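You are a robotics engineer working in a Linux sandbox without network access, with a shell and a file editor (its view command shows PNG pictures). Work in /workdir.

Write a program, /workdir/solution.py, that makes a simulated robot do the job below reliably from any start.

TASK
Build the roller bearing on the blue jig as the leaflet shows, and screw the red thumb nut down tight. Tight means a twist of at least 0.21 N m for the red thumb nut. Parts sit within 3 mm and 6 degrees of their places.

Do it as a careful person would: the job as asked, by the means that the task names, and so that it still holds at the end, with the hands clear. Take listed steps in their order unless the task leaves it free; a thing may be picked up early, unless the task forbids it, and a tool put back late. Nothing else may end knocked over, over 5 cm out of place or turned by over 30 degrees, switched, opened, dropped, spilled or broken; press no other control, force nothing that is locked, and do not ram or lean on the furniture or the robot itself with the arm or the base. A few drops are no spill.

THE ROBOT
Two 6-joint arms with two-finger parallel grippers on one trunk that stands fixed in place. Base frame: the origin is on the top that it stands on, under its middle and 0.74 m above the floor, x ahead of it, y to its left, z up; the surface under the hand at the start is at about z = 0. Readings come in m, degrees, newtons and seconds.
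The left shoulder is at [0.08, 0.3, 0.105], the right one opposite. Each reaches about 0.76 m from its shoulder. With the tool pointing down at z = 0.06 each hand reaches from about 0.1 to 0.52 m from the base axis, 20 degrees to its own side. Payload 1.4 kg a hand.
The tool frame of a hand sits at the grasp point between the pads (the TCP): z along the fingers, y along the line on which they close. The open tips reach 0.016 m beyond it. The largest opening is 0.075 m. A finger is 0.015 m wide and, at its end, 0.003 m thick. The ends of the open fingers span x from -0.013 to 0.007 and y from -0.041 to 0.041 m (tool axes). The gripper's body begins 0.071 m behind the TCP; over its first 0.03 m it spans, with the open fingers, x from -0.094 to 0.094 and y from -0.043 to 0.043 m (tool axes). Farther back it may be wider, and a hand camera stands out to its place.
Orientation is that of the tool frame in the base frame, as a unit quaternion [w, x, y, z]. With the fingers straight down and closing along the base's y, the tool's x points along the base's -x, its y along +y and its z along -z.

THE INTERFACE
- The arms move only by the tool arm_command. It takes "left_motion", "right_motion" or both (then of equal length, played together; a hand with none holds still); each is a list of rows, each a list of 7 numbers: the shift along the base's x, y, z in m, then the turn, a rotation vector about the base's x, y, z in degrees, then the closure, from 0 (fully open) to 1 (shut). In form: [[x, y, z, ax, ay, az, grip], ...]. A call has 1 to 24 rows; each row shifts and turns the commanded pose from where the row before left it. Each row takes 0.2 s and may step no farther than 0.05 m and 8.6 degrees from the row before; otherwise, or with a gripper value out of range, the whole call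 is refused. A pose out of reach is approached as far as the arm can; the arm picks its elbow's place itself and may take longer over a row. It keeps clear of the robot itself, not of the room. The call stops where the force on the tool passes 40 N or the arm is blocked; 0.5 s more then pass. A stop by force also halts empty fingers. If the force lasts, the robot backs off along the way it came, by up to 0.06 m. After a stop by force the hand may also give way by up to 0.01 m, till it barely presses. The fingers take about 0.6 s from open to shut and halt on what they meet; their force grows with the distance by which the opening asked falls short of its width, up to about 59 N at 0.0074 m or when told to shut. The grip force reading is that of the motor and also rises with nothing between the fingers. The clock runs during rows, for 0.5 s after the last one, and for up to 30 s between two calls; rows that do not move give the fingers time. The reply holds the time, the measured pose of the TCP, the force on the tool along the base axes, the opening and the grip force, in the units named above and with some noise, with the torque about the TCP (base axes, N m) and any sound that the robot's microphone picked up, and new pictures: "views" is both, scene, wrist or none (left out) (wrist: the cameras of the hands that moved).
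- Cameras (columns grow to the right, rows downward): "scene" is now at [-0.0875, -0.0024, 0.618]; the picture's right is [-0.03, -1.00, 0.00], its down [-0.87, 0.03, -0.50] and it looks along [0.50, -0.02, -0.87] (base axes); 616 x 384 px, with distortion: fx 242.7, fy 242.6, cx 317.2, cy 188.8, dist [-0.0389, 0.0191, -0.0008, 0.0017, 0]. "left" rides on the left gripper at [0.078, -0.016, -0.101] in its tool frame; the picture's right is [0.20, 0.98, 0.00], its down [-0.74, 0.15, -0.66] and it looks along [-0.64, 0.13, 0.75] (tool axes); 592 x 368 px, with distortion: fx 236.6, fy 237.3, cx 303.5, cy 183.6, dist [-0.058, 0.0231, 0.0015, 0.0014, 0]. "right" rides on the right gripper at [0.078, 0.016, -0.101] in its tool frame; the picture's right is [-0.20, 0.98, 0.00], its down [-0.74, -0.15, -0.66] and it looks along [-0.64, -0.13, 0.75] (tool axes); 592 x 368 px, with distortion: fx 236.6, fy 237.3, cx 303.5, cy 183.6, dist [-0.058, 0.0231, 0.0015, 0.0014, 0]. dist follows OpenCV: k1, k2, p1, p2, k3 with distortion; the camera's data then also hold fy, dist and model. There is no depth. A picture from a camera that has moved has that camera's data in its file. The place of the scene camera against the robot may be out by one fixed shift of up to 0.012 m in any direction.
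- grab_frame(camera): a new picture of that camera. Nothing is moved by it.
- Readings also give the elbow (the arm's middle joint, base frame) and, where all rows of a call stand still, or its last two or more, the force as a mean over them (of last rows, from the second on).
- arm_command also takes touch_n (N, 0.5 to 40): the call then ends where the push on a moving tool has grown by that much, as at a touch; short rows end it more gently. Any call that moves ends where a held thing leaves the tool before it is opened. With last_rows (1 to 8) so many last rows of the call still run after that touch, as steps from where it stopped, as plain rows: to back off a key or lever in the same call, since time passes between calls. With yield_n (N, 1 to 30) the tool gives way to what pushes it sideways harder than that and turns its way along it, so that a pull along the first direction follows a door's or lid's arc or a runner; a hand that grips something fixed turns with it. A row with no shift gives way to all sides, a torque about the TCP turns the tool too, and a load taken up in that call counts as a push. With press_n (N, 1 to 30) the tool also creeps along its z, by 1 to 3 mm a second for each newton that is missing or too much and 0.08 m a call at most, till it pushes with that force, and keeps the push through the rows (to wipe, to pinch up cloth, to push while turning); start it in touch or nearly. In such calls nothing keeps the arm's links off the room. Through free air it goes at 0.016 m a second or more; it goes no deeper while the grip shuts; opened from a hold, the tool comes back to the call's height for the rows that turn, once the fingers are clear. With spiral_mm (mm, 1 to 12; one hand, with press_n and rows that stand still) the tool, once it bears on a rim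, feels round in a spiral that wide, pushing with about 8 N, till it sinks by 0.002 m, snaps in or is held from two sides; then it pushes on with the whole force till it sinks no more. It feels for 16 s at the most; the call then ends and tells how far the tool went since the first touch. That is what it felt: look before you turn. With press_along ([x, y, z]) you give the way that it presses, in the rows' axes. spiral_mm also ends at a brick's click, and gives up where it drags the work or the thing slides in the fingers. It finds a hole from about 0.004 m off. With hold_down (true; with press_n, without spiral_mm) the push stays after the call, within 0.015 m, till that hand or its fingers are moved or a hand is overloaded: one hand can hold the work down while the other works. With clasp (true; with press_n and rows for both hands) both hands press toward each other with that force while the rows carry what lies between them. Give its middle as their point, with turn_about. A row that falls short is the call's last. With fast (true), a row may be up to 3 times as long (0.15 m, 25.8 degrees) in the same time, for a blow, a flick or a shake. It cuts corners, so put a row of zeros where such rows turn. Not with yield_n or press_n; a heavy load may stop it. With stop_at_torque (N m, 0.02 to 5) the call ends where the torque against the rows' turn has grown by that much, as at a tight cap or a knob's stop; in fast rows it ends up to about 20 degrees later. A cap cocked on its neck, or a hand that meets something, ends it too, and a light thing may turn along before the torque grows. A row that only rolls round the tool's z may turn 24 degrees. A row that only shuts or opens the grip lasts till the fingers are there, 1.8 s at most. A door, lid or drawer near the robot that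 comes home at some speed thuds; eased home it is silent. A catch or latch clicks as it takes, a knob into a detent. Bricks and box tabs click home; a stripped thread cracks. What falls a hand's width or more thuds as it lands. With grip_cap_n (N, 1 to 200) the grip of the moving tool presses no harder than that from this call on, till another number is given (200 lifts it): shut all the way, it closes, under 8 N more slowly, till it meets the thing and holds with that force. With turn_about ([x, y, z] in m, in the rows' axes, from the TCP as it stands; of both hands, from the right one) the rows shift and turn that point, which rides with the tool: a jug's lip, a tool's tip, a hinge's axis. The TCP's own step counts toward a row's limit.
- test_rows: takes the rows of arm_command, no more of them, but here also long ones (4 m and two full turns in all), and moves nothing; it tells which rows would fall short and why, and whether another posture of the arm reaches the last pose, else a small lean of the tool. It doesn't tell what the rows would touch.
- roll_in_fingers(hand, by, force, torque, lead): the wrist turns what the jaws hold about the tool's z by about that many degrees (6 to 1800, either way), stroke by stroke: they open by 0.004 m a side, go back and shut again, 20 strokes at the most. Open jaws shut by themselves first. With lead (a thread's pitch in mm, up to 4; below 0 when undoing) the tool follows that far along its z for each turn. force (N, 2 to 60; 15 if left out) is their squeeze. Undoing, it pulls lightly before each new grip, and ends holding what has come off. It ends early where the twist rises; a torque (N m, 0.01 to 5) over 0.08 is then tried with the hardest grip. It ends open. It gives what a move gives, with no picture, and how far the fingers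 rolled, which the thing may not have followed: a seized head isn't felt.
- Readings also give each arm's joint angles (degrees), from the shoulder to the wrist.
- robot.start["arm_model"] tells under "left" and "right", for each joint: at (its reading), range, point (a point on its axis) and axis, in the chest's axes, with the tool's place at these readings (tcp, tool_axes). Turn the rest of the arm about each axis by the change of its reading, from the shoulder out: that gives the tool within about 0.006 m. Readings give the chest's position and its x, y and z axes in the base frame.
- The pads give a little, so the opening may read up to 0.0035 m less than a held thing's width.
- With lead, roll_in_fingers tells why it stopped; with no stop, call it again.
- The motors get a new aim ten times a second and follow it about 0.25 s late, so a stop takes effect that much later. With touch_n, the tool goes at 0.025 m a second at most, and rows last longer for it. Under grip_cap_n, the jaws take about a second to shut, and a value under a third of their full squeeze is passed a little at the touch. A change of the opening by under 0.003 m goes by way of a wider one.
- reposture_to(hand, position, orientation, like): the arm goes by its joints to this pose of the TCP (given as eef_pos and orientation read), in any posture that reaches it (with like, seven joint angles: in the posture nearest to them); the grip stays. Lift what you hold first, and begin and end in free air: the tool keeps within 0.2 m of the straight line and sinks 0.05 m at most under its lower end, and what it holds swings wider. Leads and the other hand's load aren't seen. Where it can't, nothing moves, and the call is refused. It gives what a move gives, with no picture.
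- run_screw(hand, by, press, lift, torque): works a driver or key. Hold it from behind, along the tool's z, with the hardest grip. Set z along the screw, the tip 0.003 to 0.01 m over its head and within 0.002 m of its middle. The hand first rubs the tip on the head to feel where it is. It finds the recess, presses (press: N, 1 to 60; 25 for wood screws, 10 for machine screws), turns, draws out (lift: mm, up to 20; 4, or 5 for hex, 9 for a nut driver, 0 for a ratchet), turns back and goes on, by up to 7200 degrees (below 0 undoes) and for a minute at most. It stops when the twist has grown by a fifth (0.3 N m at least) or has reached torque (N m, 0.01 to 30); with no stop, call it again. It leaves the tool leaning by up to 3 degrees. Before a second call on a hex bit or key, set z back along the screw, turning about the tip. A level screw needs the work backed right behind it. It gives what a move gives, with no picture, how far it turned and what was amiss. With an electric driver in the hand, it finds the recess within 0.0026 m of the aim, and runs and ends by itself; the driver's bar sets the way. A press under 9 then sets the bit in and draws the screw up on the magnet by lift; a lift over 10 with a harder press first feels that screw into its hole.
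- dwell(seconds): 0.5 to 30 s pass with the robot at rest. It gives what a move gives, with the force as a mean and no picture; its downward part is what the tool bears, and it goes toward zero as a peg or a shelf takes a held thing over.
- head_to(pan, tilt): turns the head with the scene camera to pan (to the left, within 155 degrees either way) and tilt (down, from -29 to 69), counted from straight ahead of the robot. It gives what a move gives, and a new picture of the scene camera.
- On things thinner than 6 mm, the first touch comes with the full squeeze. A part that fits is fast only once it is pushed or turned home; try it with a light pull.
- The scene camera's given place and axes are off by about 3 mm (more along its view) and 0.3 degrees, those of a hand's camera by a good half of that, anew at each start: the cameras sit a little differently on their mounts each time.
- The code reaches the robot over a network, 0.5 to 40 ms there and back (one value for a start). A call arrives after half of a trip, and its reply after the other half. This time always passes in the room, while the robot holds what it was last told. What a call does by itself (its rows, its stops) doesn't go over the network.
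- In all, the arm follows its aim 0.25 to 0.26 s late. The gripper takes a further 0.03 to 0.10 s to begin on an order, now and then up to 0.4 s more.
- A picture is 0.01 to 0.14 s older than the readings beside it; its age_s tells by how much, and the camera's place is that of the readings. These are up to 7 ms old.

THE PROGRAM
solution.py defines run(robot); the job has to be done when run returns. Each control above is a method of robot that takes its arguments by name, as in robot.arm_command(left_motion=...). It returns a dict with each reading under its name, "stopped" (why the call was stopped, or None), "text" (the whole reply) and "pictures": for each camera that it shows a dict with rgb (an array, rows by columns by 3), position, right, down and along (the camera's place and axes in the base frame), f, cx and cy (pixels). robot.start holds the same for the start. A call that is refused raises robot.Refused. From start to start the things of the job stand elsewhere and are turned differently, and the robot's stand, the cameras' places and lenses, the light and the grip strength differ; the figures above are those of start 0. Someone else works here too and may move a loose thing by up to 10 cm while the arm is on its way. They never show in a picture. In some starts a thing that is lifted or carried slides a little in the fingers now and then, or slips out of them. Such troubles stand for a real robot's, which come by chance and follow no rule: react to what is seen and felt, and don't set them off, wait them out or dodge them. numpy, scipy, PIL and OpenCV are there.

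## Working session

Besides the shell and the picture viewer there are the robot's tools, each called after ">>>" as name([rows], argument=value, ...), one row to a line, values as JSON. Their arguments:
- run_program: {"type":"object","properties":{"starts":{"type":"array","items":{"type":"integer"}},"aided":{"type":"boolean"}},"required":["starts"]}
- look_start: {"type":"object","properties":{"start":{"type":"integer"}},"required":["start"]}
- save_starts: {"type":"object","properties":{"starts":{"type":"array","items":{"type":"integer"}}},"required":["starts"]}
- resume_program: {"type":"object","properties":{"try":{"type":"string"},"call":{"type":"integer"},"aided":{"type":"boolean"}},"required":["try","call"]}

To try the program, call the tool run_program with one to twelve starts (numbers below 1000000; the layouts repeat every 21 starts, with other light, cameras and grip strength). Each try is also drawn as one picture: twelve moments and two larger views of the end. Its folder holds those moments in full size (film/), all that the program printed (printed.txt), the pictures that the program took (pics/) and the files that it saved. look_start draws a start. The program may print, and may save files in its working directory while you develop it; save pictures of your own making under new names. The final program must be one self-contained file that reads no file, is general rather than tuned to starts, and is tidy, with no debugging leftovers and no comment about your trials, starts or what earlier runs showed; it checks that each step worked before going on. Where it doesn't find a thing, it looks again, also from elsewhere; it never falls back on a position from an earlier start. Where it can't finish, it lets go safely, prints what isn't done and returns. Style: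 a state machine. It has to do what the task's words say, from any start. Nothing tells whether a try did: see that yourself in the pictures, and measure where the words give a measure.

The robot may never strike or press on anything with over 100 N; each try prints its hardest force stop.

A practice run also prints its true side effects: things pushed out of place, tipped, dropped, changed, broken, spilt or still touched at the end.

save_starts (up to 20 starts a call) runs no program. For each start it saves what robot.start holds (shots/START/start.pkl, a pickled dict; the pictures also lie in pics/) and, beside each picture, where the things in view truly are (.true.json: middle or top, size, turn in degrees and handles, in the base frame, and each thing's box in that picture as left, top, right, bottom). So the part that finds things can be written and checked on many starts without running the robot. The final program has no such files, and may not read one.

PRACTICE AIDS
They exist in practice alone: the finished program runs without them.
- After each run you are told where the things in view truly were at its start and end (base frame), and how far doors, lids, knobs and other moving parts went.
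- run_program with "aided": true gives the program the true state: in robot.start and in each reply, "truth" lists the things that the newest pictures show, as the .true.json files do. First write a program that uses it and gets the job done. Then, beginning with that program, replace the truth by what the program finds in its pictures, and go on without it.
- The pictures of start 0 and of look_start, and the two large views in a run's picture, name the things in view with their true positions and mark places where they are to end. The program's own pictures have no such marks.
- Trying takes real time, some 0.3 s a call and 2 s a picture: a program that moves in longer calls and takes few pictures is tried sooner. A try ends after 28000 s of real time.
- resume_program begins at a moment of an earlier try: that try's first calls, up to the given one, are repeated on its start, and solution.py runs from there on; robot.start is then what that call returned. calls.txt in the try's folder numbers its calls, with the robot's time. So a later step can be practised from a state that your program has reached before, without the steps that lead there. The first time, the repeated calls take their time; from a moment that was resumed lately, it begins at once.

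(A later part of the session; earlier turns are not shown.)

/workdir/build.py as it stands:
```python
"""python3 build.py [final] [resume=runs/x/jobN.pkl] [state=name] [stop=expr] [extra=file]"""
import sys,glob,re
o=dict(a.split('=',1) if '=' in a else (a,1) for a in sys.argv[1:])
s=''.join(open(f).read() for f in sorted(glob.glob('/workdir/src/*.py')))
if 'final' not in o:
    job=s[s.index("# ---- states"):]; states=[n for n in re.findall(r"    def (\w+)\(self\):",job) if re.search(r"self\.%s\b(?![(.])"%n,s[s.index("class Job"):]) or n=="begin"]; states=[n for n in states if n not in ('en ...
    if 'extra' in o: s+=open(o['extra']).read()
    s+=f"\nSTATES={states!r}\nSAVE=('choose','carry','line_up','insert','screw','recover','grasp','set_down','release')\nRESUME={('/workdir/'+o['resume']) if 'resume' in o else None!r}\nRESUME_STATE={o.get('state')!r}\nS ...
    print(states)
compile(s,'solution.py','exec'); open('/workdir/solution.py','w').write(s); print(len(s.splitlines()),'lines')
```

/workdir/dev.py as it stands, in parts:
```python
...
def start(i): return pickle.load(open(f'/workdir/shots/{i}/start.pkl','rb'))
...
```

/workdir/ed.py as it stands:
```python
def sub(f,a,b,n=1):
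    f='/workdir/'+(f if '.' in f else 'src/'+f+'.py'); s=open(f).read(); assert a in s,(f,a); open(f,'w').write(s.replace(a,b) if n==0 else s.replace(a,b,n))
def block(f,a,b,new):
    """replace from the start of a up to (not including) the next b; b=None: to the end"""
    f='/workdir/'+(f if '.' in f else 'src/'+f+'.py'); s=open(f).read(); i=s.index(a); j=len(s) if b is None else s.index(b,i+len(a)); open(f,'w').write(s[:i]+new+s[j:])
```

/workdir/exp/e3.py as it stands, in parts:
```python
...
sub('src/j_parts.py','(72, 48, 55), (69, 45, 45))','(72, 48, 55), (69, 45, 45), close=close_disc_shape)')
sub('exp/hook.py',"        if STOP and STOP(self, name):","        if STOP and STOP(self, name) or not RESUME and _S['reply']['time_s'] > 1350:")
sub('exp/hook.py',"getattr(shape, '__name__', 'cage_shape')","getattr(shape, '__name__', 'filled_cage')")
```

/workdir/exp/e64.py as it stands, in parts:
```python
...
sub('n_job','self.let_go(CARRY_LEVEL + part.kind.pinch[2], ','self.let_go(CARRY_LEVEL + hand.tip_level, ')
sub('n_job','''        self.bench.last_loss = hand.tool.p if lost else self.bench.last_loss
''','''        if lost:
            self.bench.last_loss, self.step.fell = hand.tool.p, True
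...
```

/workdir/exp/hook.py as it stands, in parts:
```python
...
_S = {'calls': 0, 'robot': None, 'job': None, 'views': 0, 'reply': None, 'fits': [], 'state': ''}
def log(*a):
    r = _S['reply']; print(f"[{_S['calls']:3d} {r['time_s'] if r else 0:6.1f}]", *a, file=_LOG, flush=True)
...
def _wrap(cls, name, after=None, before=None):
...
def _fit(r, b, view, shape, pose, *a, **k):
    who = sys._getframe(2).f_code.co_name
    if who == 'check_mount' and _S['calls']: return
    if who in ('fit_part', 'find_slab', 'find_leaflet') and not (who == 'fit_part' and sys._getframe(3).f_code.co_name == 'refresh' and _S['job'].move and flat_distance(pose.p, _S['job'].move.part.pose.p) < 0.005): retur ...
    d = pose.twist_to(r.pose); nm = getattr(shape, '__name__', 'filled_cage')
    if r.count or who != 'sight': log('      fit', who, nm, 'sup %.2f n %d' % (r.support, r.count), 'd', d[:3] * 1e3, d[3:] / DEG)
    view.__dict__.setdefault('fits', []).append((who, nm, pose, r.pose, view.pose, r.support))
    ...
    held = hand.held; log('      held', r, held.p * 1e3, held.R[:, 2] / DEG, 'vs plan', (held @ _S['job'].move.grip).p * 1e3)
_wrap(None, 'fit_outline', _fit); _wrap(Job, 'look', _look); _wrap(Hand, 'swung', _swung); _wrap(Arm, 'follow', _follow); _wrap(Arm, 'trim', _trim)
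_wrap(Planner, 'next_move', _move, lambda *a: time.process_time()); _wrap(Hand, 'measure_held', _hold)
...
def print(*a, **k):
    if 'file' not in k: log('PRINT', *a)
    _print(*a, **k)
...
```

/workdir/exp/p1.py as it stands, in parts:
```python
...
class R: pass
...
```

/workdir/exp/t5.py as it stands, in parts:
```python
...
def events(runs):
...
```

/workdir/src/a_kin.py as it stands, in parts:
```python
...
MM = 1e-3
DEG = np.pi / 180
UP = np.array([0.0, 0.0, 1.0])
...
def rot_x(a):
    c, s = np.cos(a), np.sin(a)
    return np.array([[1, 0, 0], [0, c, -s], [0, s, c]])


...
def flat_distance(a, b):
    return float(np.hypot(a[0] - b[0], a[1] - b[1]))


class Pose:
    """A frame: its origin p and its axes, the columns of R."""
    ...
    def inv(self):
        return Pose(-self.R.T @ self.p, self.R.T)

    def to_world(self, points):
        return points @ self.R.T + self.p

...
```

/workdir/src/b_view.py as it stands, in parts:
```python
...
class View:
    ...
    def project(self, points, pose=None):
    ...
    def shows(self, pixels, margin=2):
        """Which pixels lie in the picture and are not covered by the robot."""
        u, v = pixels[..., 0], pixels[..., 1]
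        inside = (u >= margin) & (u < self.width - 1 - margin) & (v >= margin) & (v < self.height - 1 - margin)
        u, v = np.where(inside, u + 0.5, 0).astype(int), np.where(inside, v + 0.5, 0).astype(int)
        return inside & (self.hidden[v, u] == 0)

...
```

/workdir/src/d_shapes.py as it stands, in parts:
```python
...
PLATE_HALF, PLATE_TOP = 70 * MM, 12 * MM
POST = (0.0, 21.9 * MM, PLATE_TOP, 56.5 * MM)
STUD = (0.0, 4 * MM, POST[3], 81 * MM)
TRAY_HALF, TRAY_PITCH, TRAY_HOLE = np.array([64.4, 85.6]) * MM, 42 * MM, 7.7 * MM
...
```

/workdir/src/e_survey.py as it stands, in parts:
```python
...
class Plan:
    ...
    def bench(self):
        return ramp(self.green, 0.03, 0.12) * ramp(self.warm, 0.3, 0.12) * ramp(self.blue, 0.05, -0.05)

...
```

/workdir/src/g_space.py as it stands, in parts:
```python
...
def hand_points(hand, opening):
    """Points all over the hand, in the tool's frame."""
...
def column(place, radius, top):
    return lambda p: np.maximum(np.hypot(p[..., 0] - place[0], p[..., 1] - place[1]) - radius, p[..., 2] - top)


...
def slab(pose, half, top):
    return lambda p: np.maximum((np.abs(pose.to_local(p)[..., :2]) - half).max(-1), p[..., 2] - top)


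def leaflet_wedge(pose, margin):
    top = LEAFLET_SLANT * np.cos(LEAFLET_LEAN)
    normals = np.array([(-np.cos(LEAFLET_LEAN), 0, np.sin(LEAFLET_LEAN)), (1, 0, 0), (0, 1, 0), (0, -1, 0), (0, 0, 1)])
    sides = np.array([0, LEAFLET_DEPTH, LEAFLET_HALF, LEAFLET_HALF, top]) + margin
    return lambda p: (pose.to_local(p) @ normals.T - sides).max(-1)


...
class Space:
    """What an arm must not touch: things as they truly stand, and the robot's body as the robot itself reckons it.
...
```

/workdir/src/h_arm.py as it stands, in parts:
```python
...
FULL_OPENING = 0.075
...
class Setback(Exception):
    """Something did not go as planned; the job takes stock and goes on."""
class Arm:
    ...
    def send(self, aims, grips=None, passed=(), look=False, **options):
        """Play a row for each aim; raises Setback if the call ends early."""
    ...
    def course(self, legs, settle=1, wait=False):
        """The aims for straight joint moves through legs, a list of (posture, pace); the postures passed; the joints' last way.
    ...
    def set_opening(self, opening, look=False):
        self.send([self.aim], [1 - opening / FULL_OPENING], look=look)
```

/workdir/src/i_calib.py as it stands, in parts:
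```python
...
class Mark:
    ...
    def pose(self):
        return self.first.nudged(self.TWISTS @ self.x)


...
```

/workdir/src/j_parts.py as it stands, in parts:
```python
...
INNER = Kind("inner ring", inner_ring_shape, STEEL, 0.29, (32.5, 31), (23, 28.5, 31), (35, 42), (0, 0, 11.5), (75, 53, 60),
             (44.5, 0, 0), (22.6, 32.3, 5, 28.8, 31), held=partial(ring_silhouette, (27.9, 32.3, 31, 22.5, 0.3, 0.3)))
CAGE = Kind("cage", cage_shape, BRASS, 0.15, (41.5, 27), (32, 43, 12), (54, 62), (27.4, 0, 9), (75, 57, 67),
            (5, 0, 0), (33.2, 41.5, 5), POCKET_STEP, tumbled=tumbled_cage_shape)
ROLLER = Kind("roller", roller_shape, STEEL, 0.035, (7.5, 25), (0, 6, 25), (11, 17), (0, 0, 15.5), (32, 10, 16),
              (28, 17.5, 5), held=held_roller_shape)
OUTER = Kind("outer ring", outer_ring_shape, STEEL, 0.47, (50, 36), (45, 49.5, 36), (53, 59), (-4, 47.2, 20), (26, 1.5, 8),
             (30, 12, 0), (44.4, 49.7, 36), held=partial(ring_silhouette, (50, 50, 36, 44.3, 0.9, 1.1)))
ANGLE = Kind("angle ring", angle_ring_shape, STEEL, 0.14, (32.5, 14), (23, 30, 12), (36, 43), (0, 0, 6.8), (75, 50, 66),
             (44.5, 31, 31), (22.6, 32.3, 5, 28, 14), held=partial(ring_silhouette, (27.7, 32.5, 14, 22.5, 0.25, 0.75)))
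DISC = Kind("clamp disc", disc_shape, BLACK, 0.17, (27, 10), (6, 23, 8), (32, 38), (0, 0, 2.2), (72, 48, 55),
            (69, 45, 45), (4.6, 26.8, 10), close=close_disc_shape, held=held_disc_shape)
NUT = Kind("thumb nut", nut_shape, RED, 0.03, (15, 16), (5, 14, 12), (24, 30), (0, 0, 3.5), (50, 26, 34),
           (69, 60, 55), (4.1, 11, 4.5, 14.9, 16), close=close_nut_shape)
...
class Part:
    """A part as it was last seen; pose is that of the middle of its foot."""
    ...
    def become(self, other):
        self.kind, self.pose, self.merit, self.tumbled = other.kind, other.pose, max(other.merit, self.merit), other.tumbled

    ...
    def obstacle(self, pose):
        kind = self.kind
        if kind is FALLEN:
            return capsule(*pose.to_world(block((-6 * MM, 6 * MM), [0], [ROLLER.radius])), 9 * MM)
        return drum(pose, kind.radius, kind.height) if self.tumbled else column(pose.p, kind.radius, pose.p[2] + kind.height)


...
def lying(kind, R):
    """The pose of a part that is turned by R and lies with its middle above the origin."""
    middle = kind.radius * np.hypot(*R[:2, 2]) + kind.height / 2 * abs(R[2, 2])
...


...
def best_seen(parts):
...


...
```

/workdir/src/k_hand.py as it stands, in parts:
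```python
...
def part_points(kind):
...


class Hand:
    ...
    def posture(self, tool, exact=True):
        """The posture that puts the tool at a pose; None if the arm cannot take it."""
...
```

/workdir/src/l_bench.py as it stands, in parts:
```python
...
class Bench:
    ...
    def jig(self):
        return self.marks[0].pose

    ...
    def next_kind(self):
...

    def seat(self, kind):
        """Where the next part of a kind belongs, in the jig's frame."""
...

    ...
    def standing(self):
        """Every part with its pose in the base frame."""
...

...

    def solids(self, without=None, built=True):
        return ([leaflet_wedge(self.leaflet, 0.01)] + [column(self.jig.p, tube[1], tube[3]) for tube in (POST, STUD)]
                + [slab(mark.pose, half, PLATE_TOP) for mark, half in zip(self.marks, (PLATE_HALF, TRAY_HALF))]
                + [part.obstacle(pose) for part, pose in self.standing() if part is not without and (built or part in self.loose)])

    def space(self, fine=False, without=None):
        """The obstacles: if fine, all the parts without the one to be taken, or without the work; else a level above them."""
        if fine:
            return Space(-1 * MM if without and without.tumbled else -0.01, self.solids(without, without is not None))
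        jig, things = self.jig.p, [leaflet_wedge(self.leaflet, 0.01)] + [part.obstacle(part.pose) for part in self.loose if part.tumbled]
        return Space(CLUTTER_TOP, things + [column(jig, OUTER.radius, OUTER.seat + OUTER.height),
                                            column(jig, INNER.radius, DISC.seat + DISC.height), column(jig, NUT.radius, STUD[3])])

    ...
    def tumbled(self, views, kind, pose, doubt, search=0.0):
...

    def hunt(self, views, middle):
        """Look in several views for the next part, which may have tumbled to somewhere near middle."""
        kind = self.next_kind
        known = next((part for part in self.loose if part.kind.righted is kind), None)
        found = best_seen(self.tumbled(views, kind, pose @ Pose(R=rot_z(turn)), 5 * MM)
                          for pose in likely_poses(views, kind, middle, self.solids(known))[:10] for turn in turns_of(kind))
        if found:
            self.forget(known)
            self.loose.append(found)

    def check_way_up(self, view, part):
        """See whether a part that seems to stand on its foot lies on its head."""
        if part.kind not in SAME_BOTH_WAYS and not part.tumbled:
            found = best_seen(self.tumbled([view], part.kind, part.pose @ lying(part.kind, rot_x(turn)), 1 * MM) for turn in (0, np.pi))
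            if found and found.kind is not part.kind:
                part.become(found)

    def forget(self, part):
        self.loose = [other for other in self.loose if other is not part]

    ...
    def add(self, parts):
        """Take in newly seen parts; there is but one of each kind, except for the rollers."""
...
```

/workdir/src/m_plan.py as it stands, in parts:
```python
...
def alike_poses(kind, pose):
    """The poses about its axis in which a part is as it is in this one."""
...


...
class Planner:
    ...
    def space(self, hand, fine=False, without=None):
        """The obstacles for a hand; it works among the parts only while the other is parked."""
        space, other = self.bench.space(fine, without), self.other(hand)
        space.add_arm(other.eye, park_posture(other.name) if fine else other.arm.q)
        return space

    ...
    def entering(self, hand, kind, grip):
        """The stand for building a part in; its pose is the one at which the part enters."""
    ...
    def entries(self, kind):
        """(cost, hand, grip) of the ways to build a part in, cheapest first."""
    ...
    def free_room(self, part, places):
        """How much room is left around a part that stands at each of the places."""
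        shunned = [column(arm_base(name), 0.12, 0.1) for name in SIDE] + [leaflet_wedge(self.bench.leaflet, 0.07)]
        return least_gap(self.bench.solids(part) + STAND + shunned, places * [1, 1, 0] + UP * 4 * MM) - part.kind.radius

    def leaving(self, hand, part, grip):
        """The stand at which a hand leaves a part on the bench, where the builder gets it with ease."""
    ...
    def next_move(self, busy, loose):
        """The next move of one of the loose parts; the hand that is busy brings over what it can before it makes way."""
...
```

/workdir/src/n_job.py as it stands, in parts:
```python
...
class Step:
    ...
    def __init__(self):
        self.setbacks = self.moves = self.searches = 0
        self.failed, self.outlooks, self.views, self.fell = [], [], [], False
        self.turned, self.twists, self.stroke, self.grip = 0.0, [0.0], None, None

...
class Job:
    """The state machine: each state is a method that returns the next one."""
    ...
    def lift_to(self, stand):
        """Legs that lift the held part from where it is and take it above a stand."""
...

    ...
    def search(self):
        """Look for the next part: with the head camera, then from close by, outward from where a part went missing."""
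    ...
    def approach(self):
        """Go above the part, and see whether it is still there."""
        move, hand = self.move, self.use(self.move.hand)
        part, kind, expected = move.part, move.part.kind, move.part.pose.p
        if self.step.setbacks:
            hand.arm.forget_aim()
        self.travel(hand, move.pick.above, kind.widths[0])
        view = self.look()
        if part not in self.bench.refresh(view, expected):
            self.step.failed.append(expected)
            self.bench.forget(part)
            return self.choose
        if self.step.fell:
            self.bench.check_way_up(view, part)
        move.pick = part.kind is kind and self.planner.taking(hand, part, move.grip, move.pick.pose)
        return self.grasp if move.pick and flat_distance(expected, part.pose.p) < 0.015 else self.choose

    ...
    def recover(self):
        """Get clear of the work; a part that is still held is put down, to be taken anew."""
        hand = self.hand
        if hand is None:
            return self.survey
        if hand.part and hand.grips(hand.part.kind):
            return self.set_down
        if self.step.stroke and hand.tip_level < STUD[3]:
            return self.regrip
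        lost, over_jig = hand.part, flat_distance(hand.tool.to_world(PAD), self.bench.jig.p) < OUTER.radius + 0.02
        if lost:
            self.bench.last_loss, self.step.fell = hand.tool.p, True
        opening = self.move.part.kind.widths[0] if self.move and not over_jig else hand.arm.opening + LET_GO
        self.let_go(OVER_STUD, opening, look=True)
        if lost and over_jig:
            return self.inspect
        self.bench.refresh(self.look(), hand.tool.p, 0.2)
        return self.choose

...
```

```bash
cd /workdir && cat > exp/e65.py <<'E'
from ed import *
block('l_bench','            found = best_seen(self.tumbled([view]','    def forget','''            up, down = (self.tumbled([view], part.kind, part.pose @ lying(part.kind, rot_x(turn)), 1 * MM) for turn in (0, np.pi))
            if down and down.merit > (up.merit if up else 0.5) + 0.15:
                part.become(down)

''')
sub('n_job','''        if self.step.fell:
            self.bench.check_way_up''','''        self.bench.check_way_up''')
sub('n_job','self.views, self.fell = [], [], [], False','self.views = [], [], []')
sub('n_job','''        if lost:
            self.bench.last_loss, self.step.fell = hand.tool.p, True
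''','''        self.bench.last_loss = hand.tool.p if lost else self.bench.last_loss
''')
sub('exp/hook.py',"_wrap(None, 'fit_outline', _fit);",'''_NAME = {'inner ring': 'ribbed inner ring', 'cage': 'brass cage', 'outer ring': 'wide outer ring', 'angle ring': 'thin angle ring', 'clamp disc': 'clamp disc', 'thumb nut': 'red thumb nut'}
def _true(kind):
    t = _S['reply'].get('truth') or []
    return [((np.array(x['centre']) * 1e3).round(), x['tilt']) for x in (t['things'] if isinstance(t, dict) else t) if x['name'] == _NAME.get(kind.righted.name)]
def _known(r, b, bench, *a):
    k = bench.next_kind
    if k is not ROLLER: log('   KNOWN', [(p.kind.name, p.tumbled, (p.pose.to_world(UP * k.height / 2) * 1e3).round(), round(p.pose.tilt / DEG), round(p.merit, 2)) for p in bench.loose if p.kind.righted is k], 'true', _true(k))
_wrap(Bench, 'hunt', _known); _wrap(Bench, 'check_way_up', _known)
_wrap(None, 'fit_outline', _fit);''')
sub('exp/hook.py',"    if who == 'check_mount' and _S['calls']: return\n","    if who == 'check_mount' and _S['calls'] or who == 'fit_tumbled' and len(a[-1]): return\n")
E
python3 -c "exec(open('exp/e65.py').read())"
cat > exp/x_drop.py <<'E'

# ---- practice only: drop parts near the jig ----
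_X = {'done': set(), 'rng': None, 'searches': 0}
FAKE_ROLLERS = True
_carry0, _built0, _search0 = Job.carry, Job.built_in, Job.search
def _carry(self):
    hand, kind = self.hand, self.hand.part.kind
    if _X['rng'] is None:
        _X['rng'] = np.random.default_rng(int(abs(sum(self.robot.start['left_eef_pos']) + 7 * sum(self.robot.start['right_eef_pos'])) * 1e4))
        order = [INNER, CAGE, OUTER, ANGLE, DISC, NUT]
        _X['done'] = {k.name for k in order[:_X['rng'].integers(0, 4)]} | {'roller'}
    rng = _X['rng']
    if kind.name in _X['done']: return _carry0(self)
    _X['done'].add(kind.name)
    self.stand = self.planner.entering(hand, kind, hand.held.inv()) or self.planner.entering(hand, kind, self.move.grip)
    arm = hand.arm; aims, passed, way = arm.course(self.lift_to(self.stand), 2)
    d = [flat_distance((hand.eye.tool(q, 0, arm.load) @ hand.held).p, self.bench.jig.p) for q in aims]
    want = 0 if rng.random() < 0.35 else rng.uniform(0.0, 0.07)
    k = len(aims) - 1 if want == 0 else next((i for i, x in enumerate(d) if x < want), len(aims) - 3)
    op = max(0.0, 1 - (arm.opening + 0.014) / FULL_OPENING)
    grips = [1.0] * k + [op] * (len(aims) - k)
    log('DROP', kind.name, 'want %.0f' % (want * 1e3), 'row', k, 'of', len(aims), np.round(np.array(d[max(0, k - 2):k + 2]) * 1e3))
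    arm.send(aims[:k + 3] + [aims[:k + 3][-1]] * 2, grips[:k + 3] + [op] * 2)
    arm.set_opening(0.0)
    raise Setback('slipped out (practice)')
def _built(self, pose):
    r = _built0(self, pose); _X['searches'] = 0
    if FAKE_ROLLERS and len(self.bench.built) == 2:
        for k in range(12): self.bench.built.append(Part(ROLLER, Pose(self.bench.seat(ROLLER))))
    return r
def _search(self):
    _X['searches'] += 1
    return _search0(self) if _X['searches'] < 15 else log('GAVE UP SEARCH')
_carry.__name__, _search.__name__ = 'carry', 'search'
Job.carry, Job.built_in, Job.search = _carry, _built, _search
E
(python3 exp/p1.py 0 3 & python3 exp/p1.py 1 5; wait); cat > exp/t8.py <<'E'
exec(open('/workdir/exp/t5.py').read().split("if __name__")[0])
for run,kind,job,got in events(sys.argv[1:]):
    b=job.bench; pl=job.planner; ts=[t for v,t in got if t]
    if not ts: continue
    c=np.array(ts[-1]['centre'])
    V=[v for v,t in got if v.phase=='search' and v.shows(v.project(c[None]),10).all()][-4:]
    if len(V)<3: continue
    b.hunt(V,(c+b.jig.p)/2); P=[p for p in b.loose if p.tumbled]
    t0=time.time(); m=pl.next_move(job.hand,b.loose)
    print(run,kind.name,ts[-1]['tilt'],[(p.kind.name,round(p.merit,2),round(p.pose.tilt/DEG)) for p in P],end=' ')
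    if m:
        tool=m.pick.pose@m.grip; print(m.hand.name,'direct',m.direct,'cost %.1f pick %.1f'%(m.cost,m.pick.cost),'pitch %.0f'%(np.arctan2(-tool.R[2,0],-tool.R[2,2])/DEG),end=' ')
        if not m.direct:
            m.part.tumbled=False; st=pl.leaving(m.hand,m.part,m.grip); tool=st.pose@m.grip; print('leave tilt %.0f low %.0f pitch %.0f cost %.1f'%(st.pose.tilt/DEG,st.pose.to_world(part_points(kind))[:,2].min()*1e3,np.arctan2(-tool.R[2,0],-tool.R[2,2])/DEG,st.cost),end=' ')
    print('%.1fs'%(time.time()-t0),flush=True)
E
(python3 exp/t8.py 041_start10 041_start11 041_start12 041_start13 041_start2 & python3 exp/t8.py 041_start3 041_start5 041_start6 041_start9 040_start148; wait)
```

```text
1 [[0.0, 0.0], [0.0, 0.0]] S6,6 Li Lc Lr Lr Lr Lr Lr Lr Lr-5 Lr-10 Rr22> Rr> Rr> Rr> Lr Lr Lr Lr Lo La (c0) (t[31]0) 8s
0 [[0.0, 0.0], [0.0, 0.0]] S6,6 Li Lc Lr Lr Lr Lr Lr Lr Lr Rr Rr15 Rr Rr Rr-30> Rr Lo (a0) Lc (t[31]0) 11s
5 [[0.0, 0.0], [0.0, 0.0]] S6,6 Li Lc Lr Lr Lr Lr Lr Lr Lr Lr Lr Lr-5 Rr-10 Rr> Lr Lo La (c0) (t[31]0) 7s
3 [[0.0, 0.0], [0.0, 0.0]] S6,6 Li Lc Lr Lr Lr Lr Lr Lr Lr-10 Rr Rr> Rr> Rr> Lr Lr Lr Rr-30> Rr Lo (a0) Lc (t[31]0) 16s
041_start10 inner ring 98 [('overturned inner ring', 0.73, 99)] left direct False cost 2.2 pick 0.1 pitch -4 leave tilt 41 low 1 pitch 54 cost 0.3 1.8s
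041_start3 cage 180 [('overturned cage', 0.78, 180)] left direct False cost 11.5 pick 0.4 pitch -35 leave tilt 90 low 0 pitch 55 cost 0.3 5.0s
041_start11 inner ring 164 [('overturned inner ring', 0.67, 167)] left direct False cost 11.4 pick 0.6 pitch 42 leave tilt 90 low 1 pitch -35 cost 0.1 2.7s
041_start5 inner ring 0 [('inner ring', 0.77, 1)] left direct True cost 0.4 pick 0.4 pitch -1 0.2s
041_start12 outer ring 24 [('outer ring', 0.74, 25)] left direct True cost 0.2 pick 0.2 pitch -25 0.9s
041_start6 outer ring 19 [('outer ring', 0.8, 19)] left direct True cost 0.2 pick 0.2 pitch -19 0.6s
041_start13 cage 0 [('cage', 0.49, 1)] left direct True cost 0.3 pick 0.1 pitch 1 0.4s
041_start9 inner ring 98 [('overturned inner ring', 0.78, 98)] left direct False cost 10.4 pick 8.3 pitch 11 leave tilt 55 low 1 pitch 55 cost 0.0 1.6s
041_start2 outer ring 1 [('outer ring', 0.73, 2)] right direct True cost 0.0 pick 0.0 pitch 2 0.5s
040_start148 cage 0 [('cage', np.float64(0.73), 2)] 0.2s
```

```bash
cd /workdir && cat > exp/t9.py <<'E'
exec(open('/workdir/exp/t8.py').read())
p=P[0]; print(p.pose.p-b.jig.p,[(q.kind.name,q.pose.p.round(3)) for q in b.loose if flat_distance(q.pose.p,b.jig.p)<0.12])
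E=pl.entries(kind); print(len(E), b.next_kind.name)
c,h,g=E[0]; sp=pl.space(h,True,p)
for pose in alike_poses(kind,p.pose):
    q=h.posture(pose@g,exact=False); pts=(pose@g).to_world(hand_points(h.name,0.075))
    print(q is not None,[(i,round(t(pts).min()*1e3,1)) for i,t in enumerate(sp.things) if t(pts).min()<0.01])
E
python3 exp/t9.py 040_start148
```

```text
040_start148 cage 0 [('cage', np.float64(0.73), 2)] 0.2s
[-0.0008 -0.0003  0.0145] [('roller', array([0.301, 0.016, 0.   ])), ('roller', array([0.231, 0.045, 0.   ])), ('cage', array([0.321, 0.12 , 0.015]))]
0 cageTraceback (most recent call last):
  File "/workdir/exp/t9.py", line 4, in <module>
    c,h,g=E[0]; sp=pl.space(h,True,p)
          ~^^^
IndexError: list index out of range
```

```bash
cd /workdir && cat > exp/e66.py <<'E'
from ed import *
block('l_bench','    def solids(','        jig, things = self.jig.p','''    def solids(self, without):
        return ([leaflet_wedge(self.leaflet, 0.01)] + [column(self.jig.p, tube[1], tube[3]) for tube in (POST, STUD)]
                + [slab(mark.pose, half, PLATE_TOP) for mark, half in zip(self.marks, (PLATE_HALF, TRAY_HALF))]
                + [part.obstacle(pose) for part, pose in self.standing() if part not in without])

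    def space(self, fine=False, taken=None):
        """The obstacles: a level above the parts or, if fine, the parts but for the one to be taken, or else the work on the jig."""
        tumbled = [part for part in self.loose if part.tumbled]
        if fine:
            return Space(-1 * MM if taken in tumbled else -0.01, self.solids([taken] if taken else self.built + tumbled))
''')
sub('l_bench','for part in self.loose if part.tumbled]\n        return Space(CLUTTER','for part in tumbled]\n        return Space(CLUTTER')
sub('l_bench','self.solids(known)','self.solids([known])')
sub('m_plan','self.bench.solids(part)','self.bench.solids([part])')
sub('m_plan','fine=False, without=None','fine=False, taken=None')
sub('m_plan','space(fine, without)','space(fine, taken)')
E
python3 -c "exec(open('exp/e66.py').read())"; python3 exp/t8.py 040_start148; python3 build.py extra=exp/x_drop.py stop="job.step.turned > 5"
```

```text
040_start148 cage 0 [('cage', np.float64(0.73), 2)] left direct True cost 0.5 pick 0.2 pitch -2 0.5s
['begin', 'survey', 'search', 'choose', 'draw_near', 'approach', 'grasp', 'set_down', 'carry', 'line_up', 'insert', 'screw', 'regrip', 'release', 'inspect', 'press', 'recover', 'finish', 'give_up']
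2906 lines
```

>>> run_program(starts=[10,1,3,6], aided=true)

```text
start 10: the program ran to its end; ended at 1221 s after 568 calls; force stops 0; side effects: none; picture: runs/042_start10/film.png
truly, at the start (base frame, m): bearing roller middle [0.122, 0.11, 0.013], turned 59.0 degrees; bearing roller middle [0.096, 0.046, 0.013], turned 0.0 degrees; bearing roller middle [0.429, -0.057, 0.013], turned -167.0 degrees; bearing roller middle [0.397, -0.003, 0.013], turned -103.0 degrees; bearing roller middle [0.261, -0.134, 0.013], turned 37.0 degrees; bearing roller middle [0.438, 0.147, 0.013], turned 67.0 degrees; bearing roller middle [0.117, 0.151, 0.013], turned 151.0 degrees; bearing roller middle [0.079, 0.107, 0.013], turned -78.0 degrees; bearing roller middle [0.53, -0.057, 0.013], turned -117.0 degrees; bearing roller middle [0.101, -0.067, 0.013], turned 50.0 degrees; bearing roller middle [0.134, 0.068, 0.013], turned -172.0 degrees; bearing roller middle [0.43, -0.142, 0.013], turned 39.0 degrees; brass cage middle [0.386, 0.387, 0.013], turned 67.0 degrees; wide outer ring middle [0.466, 0.531, 0.018], turned -90.0 degrees; thin angle ring middle [0.226, 0.552, 0.007], turned -21.0 degrees; clamp disc middle [0.194, 0.23, 0.005], turned -43.0 degrees
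truly, at the end (base frame, m): bearing roller middle [0.122, 0.11, 0.013], turned 59.0 degrees; bearing roller middle [0.096, 0.046, 0.013], turned 0.0 degrees; bearing roller middle [0.429, -0.057, 0.013], turned -167.0 degrees; bearing roller middle [0.397, -0.003, 0.013], turned -103.0 degrees; bearing roller middle [0.261, -0.134, 0.013], turned 37.0 degrees; bearing roller middle [0.438, 0.147, 0.013], turned 67.0 degrees; bearing roller middle [0.117, 0.151, 0.013], turned 151.0 degrees; bearing roller middle [0.079, 0.107, 0.013], turned -78.0 degrees; bearing roller middle [0.53, -0.057, 0.013], turned -117.0 degrees; bearing roller middle [0.101, -0.067, 0.013], turned 50.0 degrees; bearing roller middle [0.134, 0.068, 0.013], turned -172.0 degrees; bearing roller middle [0.43, -0.142, 0.013], turned 39.0 degrees; ribbed inner ring middle [0.32, 0.22, 0.028], turned 26.0 degrees; brass cage middle [0.321, 0.22, 0.025], turned -151.0 degrees; wide outer ring middle [0.32, 0.223, 0.03], turned 176.0 degrees; thin angle ring middle [0.32, 0.22, 0.05], turned -104.0 degrees
Setback: slipped out (practice)
Setback: slipped out (practice)
Setback: slipped out (practice)
Setback: slipped out (practice)
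Setback: the left arm stopped: stopped in row 5 (left hand): the held thing left the tool; the commanded pose is now the measured one
Setback: slipped out (practice)
Setback: slipped out (practice)
Setback: the thumb nut did not go in
Setback: the thumb nut did not go in
Setback: the thumb nut did not go in
Setback: the thumb nut did not go in
Setback: the thumb nut did not go in
Setback: the thumb nut did not go in
Setback: the thumb nut did not go in
Setback: the thumb nut did not go in
Setback: the thumb nut did not go in
Setback: the thumb nut did not go in
Not done: thumb nut
calls 568 built 17

start 1: the program ran to its end; ended at 569 s after 191 calls; force stops 0; side effects: none; picture: runs/042_start1/film.png
truly, at the start (base frame, m): bearing roller middle [0.2, -0.022, 0.013], turned 37.0 degrees; bearing roller middle [0.229, 0.047, 0.013], turned 94.0 degrees; bearing roller middle [0.439, -0.025, 0.013], turned 6.0 degrees; bearing roller middle [0.551, -0.164, 0.013], turned 70.0 degrees; bearing roller middle [0.398, -0.084, 0.013], turned 27.0 degrees; bearing roller middle [0.108, 0.003, 0.013], turned 28.0 degrees; bearing roller middle [0.115, 0.147, 0.013], turned -97.0 degrees; bearing roller middle [0.411, -0.265, 0.013], turned -48.0 degrees; bearing roller middle [0.24, -0.23, 0.013], turned 154.0 degrees; bearing roller middle [0.297, 0.017, 0.013], turned -137.0 degrees; bearing roller middle [0.158, -0.03, 0.013], turned 67.0 degrees; bearing roller middle [0.402, -0.215, 0.013], turned -143.0 degrees; ribbed inner ring middle [0.194, 0.2, 0.016], turned -9.0 degrees; brass cage middle [0.35, 0.315, 0.013], turned -83.0 degrees; wide outer ring middle [0.374, 0.475, 0.018], turned 77.0 degrees; thin angle ring middle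 [0.221, 0.383, 0.007], turned 82.0 degrees
truly, at the end (base frame, m): bearing roller middle [0.224, -0.065, 0.007], turned 150.0 degrees; bearing roller middle [0.229, 0.047, 0.013], turned 94.0 degrees; bearing roller middle [0.439, -0.025, 0.013], turned 6.0 degrees; bearing roller middle [0.551, -0.164, 0.013], turned 70.0 degrees; bearing roller middle [0.398, -0.084, 0.013], turned 27.0 degrees; bearing roller middle [0.108, 0.003, 0.013], turned 28.0 degrees; bearing roller middle [0.11, 0.149, 0.007], turned -132.0 degrees; bearing roller middle [0.411, -0.265, 0.013], turned -48.0 degrees; bearing roller middle [0.24, -0.23, 0.013], turned 154.0 degrees; bearing roller middle [0.297, 0.017, 0.013], turned -137.0 degrees; bearing roller middle [0.146, -0.03, 0.007], turned 78.0 degrees; bearing roller middle [0.402, -0.215, 0.013], turned -143.0 degrees; ribbed inner ring middle [0.32, 0.12, 0.028], turned -25.0 degrees; brass cage middle [0.32, 0.12, 0.025], turned -121.0 degrees; wide outer ring middle [0.321, 0.118, 0.03], turned 4.0 degrees; thin angle ring middle [0.32, 0.12, 0.05], turned 120.0 degrees
Setback: slipped out (practice)
Setback: slipped out (practice)
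Setback: the fingers missed the overturned thumb nut
Setback: the fingers did not get down beside the thumb nut
Setback: slipped out (practice)
calls 191 built 17

start 3: the program ran to its end; ended at 1025 s after 384 calls; force stops 0; side effects: rb nut is still touched; picture: runs/042_start3/film.png
truly, at the start (base frame, m): bearing roller middle [0.143, 0.238, 0.013], turned -41.0 degrees; bearing roller middle [0.423, -0.119, 0.013], turned 56.0 degrees; bearing roller middle [0.401, -0.163, 0.013], turned -143.0 degrees; bearing roller middle [0.141, 0.152, 0.013], turned 156.0 degrees; bearing roller middle [0.214, 0.091, 0.013], turned 160.0 degrees; bearing roller middle [0.364, -0.035, 0.013], turned 67.0 degrees; bearing roller middle [0.311, 0.199, 0.013], turned -110.0 degrees; bearing roller middle [0.086, -0.18, 0.013], turned -119.0 degrees; bearing roller middle [0.297, -0.288, 0.013], turned -60.0 degrees; bearing roller middle [0.144, -0.034, 0.013], turned -49.0 degrees; bearing roller middle [0.489, -0.243, 0.013], turned -142.0 degrees; bearing roller middle [0.123, -0.164, 0.013], turned -138.0 degrees; ribbed inner ring middle [0.449, 0.027, 0.016], turned 43.0 degrees; brass cage middle [0.238, 0.233, 0.013], turned 2.0 degrees; wide outer ring middle [0.309, 0.375, 0.018], turned -40.0 degrees; clamp disc middle [0.383, 0.23, 0.005], turned 159.0 degrees
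truly, at the end (base frame, m): bearing roller middle [0.143, 0.241, 0.007], turned -131.0 degrees; bearing roller middle [0.423, -0.119, 0.013], turned 56.0 degrees; bearing roller middle [0.401, -0.163, 0.013], turned -143.0 degrees; bearing roller middle [0.143, 0.149, 0.013], turned 156.0 degrees; bearing roller middle [0.214, 0.091, 0.013], turned 160.0 degrees; bearing roller middle [0.364, -0.035, 0.013], turned 67.0 degrees; bearing roller middle [0.284, 0.262, 0.007], turned -159.0 degrees; bearing roller middle [0.086, -0.18, 0.013], turned -119.0 degrees; bearing roller middle [0.297, -0.288, 0.013], turned -60.0 degrees; bearing roller middle [0.142, -0.035, 0.013], turned -49.0 degrees; bearing roller middle [0.489, -0.243, 0.013], turned -142.0 degrees; bearing roller middle [0.123, -0.164, 0.013], turned -138.0 degrees; ribbed inner ring middle [0.32, 0.07, 0.028], turned 129.0 degrees; brass cage middle [0.319, 0.069, 0.025], turned 30.0 degrees; wide outer ring middle [0.317, 0.066, 0.03], turned -101.0 degrees; thin angle ring middle [0.32, 0.07, 0.05], turned 128.0 degrees
Setback: slipped out (practice)
Setback: slipped out (practice)
Setback: slipped out (practice)
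Setback: the left arm cannot go straight up or down there
Setback: slipped out (practice)
Setback: the clamp disc stands proud of its place
Setback: the left arm stopped: stopped in row 9 (left hand): the held thing left the tool; the commanded pose is now the measured one
Setback: slipped out (practice)
calls 384 built 17

start 6: the program ran to its end; ended at 389 s after 143 calls; force stops 0; side effects: none; picture: runs/042_start6/film.png
truly, at the start (base frame, m): bearing roller middle [0.158, 0.079, 0.013], turned -167.0 degrees; bearing roller middle [0.213, 0.141, 0.013], turned 3.0 degrees; bearing roller middle [0.487, -0.049, 0.013], turned -13.0 degrees; bearing roller middle [0.2, -0.055, 0.013], turned -137.0 degrees; bearing roller middle [0.49, -0.125, 0.013], turned 93.0 degrees; bearing roller middle [0.063, -0.092, 0.013], turned 71.0 degrees; bearing roller middle [0.17, 0.124, 0.013], turned 14.0 degrees; bearing roller middle [0.208, 0.076, 0.013], turned 58.0 degrees; bearing roller middle [0.464, 0.086, 0.013], turned 27.0 degrees; bearing roller middle [0.449, 0.176, 0.013], turned 7.0 degrees; bearing roller middle [0.415, -0.108, 0.013], turned 80.0 degrees; bearing roller middle [0.515, -0.192, 0.013], turned 99.0 degrees; ribbed inner ring middle [0.241, 0.259, 0.016], turned 27.0 degrees; brass cage middle [0.371, 0.263, 0.013], turned 96.0 degrees; wide outer ring middle [0.464, 0.434, 0.018], turned 11.0 degrees; thin angle ring middle [0.28, 0.398, 0.007], turned 90.0 degrees
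truly, at the end (base frame, m): bearing roller middle [0.158, 0.079, 0.013], turned -167.0 degrees; bearing roller middle [0.213, 0.141, 0.013], turned 3.0 degrees; bearing roller middle [0.487, -0.049, 0.013], turned -13.0 degrees; bearing roller middle [0.2, -0.055, 0.013], turned -137.0 degrees; bearing roller middle [0.49, -0.125, 0.013], turned 93.0 degrees; bearing roller middle [0.063, -0.092, 0.013], turned 71.0 degrees; bearing roller middle [0.17, 0.124, 0.013], turned 14.0 degrees; bearing roller middle [0.208, 0.076, 0.013], turned 58.0 degrees; bearing roller middle [0.464, 0.086, 0.013], turned 27.0 degrees; bearing roller middle [0.449, 0.176, 0.013], turned 7.0 degrees; bearing roller middle [0.415, -0.108, 0.013], turned 80.0 degrees; bearing roller middle [0.515, -0.192, 0.013], turned 99.0 degrees; ribbed inner ring middle [0.32, 0.12, 0.028], turned 13.0 degrees; brass cage middle [0.319, 0.119, 0.025], turned 62.0 degrees; wide outer ring middle [0.322, 0.118, 0.03], turned -34.0 degrees; thin angle ring middle [0.414, 0.312, 0.007], turned 97.0 degrees
Setback: slipped out (practice)
Setback: slipped out (practice)
Setback: the left arm stopped: stopped in row 8 (left hand): the held thing left the tool; the commanded pose is now the measured one
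Setback: the left arm stopped: stopped in row 8 (left hand): the held thing left the tool; the commanded pose is now the measured one
calls 143 built 15
```

```bash
cd /workdir; cat > ds.sh <<'E'
python3 sum.py $(ls runs | grep ^$1) | grep -v '^ *\(2\|3\|4\|5\|6\|7\|8\|9\|10\|11\|12\|13\) ' | sed 's/Setback: slipped out (practice)/DROP/g; s/  search@[0-9]*/ S/g; s/  recover@[0-9]*//g' | cut -c1-${2:-600}
E
sh ds.sh 042
```

```text
042_start1 
   [0 0s] begin@0 
 0 [0 0s] survey@0  L:agcir
 1 [27 70s] L:agcir
14 [40 96s] L:agcir press@61 
15 [67 144s] L:agc !DROP@73  press@74 S  survey@77 S S S  L:agcir
16 [99 230s] L:agc !DROP@106 
17 [107 247s] R:ag set_down@119  L:a search@126  survey@126 S S S  L:ag !fingers missed the overturned thumb nut@139 S S S S S S S  L:ag set_down@165  L:ag !fingers did not get down beside the thumb nut@171  L:agc !DROP@179  press@180 S  survey@183  L:a search@189 S S 
042_start10 
   [0 0s] begin@0 
 0 [0 0s] survey@0  L:a L:agc !DROP@24  press@25 S  survey@28 S S S  L:ag set_down@42  L:a search@49  survey@49 S S S  L:ag set_down@61  L:agcir
 1 [78 229s] L:agc !DROP@87  press@88  L:agcir
14 [112 291s] L:agc !DROP@125  press@126 
15 [132 329s] L:agc !DROP@138  press@139 S  survey@142 S S S S S S  L:ag set_down@160  !left arm stopped: stopped in row 5 (left hand@161 S  survey@163 S S S S S  L:ag set_down@178  L:agcir
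16 [200 560s] L:agc !DROP@210 
17 [211 579s] L:agc !DROP@216  press@217  L:agciiiii !thumb nut did not go in@253  set_down@253  L:agciiiii !thumb nut did not go in@288  set_down@288  L:agciiiii !thumb nut did not go in@334  set_down@334  L:agciiiii !thumb nut did not go in@365  set_down@365  L:agciiiii !thumb nut did not go in@398  set_down@398  L:agciiiii !thumb nut did not go in@433  set_down@433  L:agciiiii !thumb nut did not go in@466  set_down@466  L:agciiiii !thumb nut did not go in@495  set_down@495  L:agciiiii !thumb nut did not go in@532  set_down@532  L:agciiiii !thumb nut did not go in@563  give_up@563  set_down@
042_start3 
   [0 0s] begin@0 
 0 [0 0s] survey@0  L:agcir
 1 [31 78s] L:agc !DROP@36  press@37 S  survey@40 S S S  L:agcir
14 [62 169s] L:agc !DROP@67  press@68 
15 [74 198s] L:agc !DROP@80  press@81  L:a L:ag set_down@92  L:a search@98  survey@98 S S S  L:ag set_down@113  L:a L:a search@120  survey@120 S S S  L:ag set_down@133  L:a L:a L:ag set_down@147  L:a search@152  survey@152 S S S  L:a L:ag set_down@170  L:a L:a L:ag !left arm cannot go straight up or down there@180  L:ag set_down@188  L:a L:a L:a L:ag set_down@209  L:a L:a L:a L:ag set_down@224  L:a L:agcir
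16 [244 645s] L:agc !DROP@250  press@251  !clamp disc stands proud of its place@263 S  survey@264 S S S S S  L:ag set_down@283  L:agc !left arm stopped: stopped in row 9 (left hand@292  press@294  L:agcir
17 [311 806s] R:ag set_down@323  L:agc !DROP@334  press@335 S  survey@338 S S S  L:a L:a R:ag set_down@359  L:agciss
042_start6 
   [0 0s] begin@0 
 0 [0 0s] survey@0  L:agcir
 1 [26 66s] L:agcir
14 [51 106s] L:agc !DROP@64  press@65 
15 [71 144s] L:agc !DROP@84  press@85 S  survey@88 S S S S S S  L:ag set_down@104  !left arm stopped: stopped in row 8 (left hand@106 S  survey@108 S S S S  L:ag set_down@122  L:a L:a L:ag set_down@133  !left arm stopped: stopped in row 8 (left hand@135 S  survey@137 S S 
```

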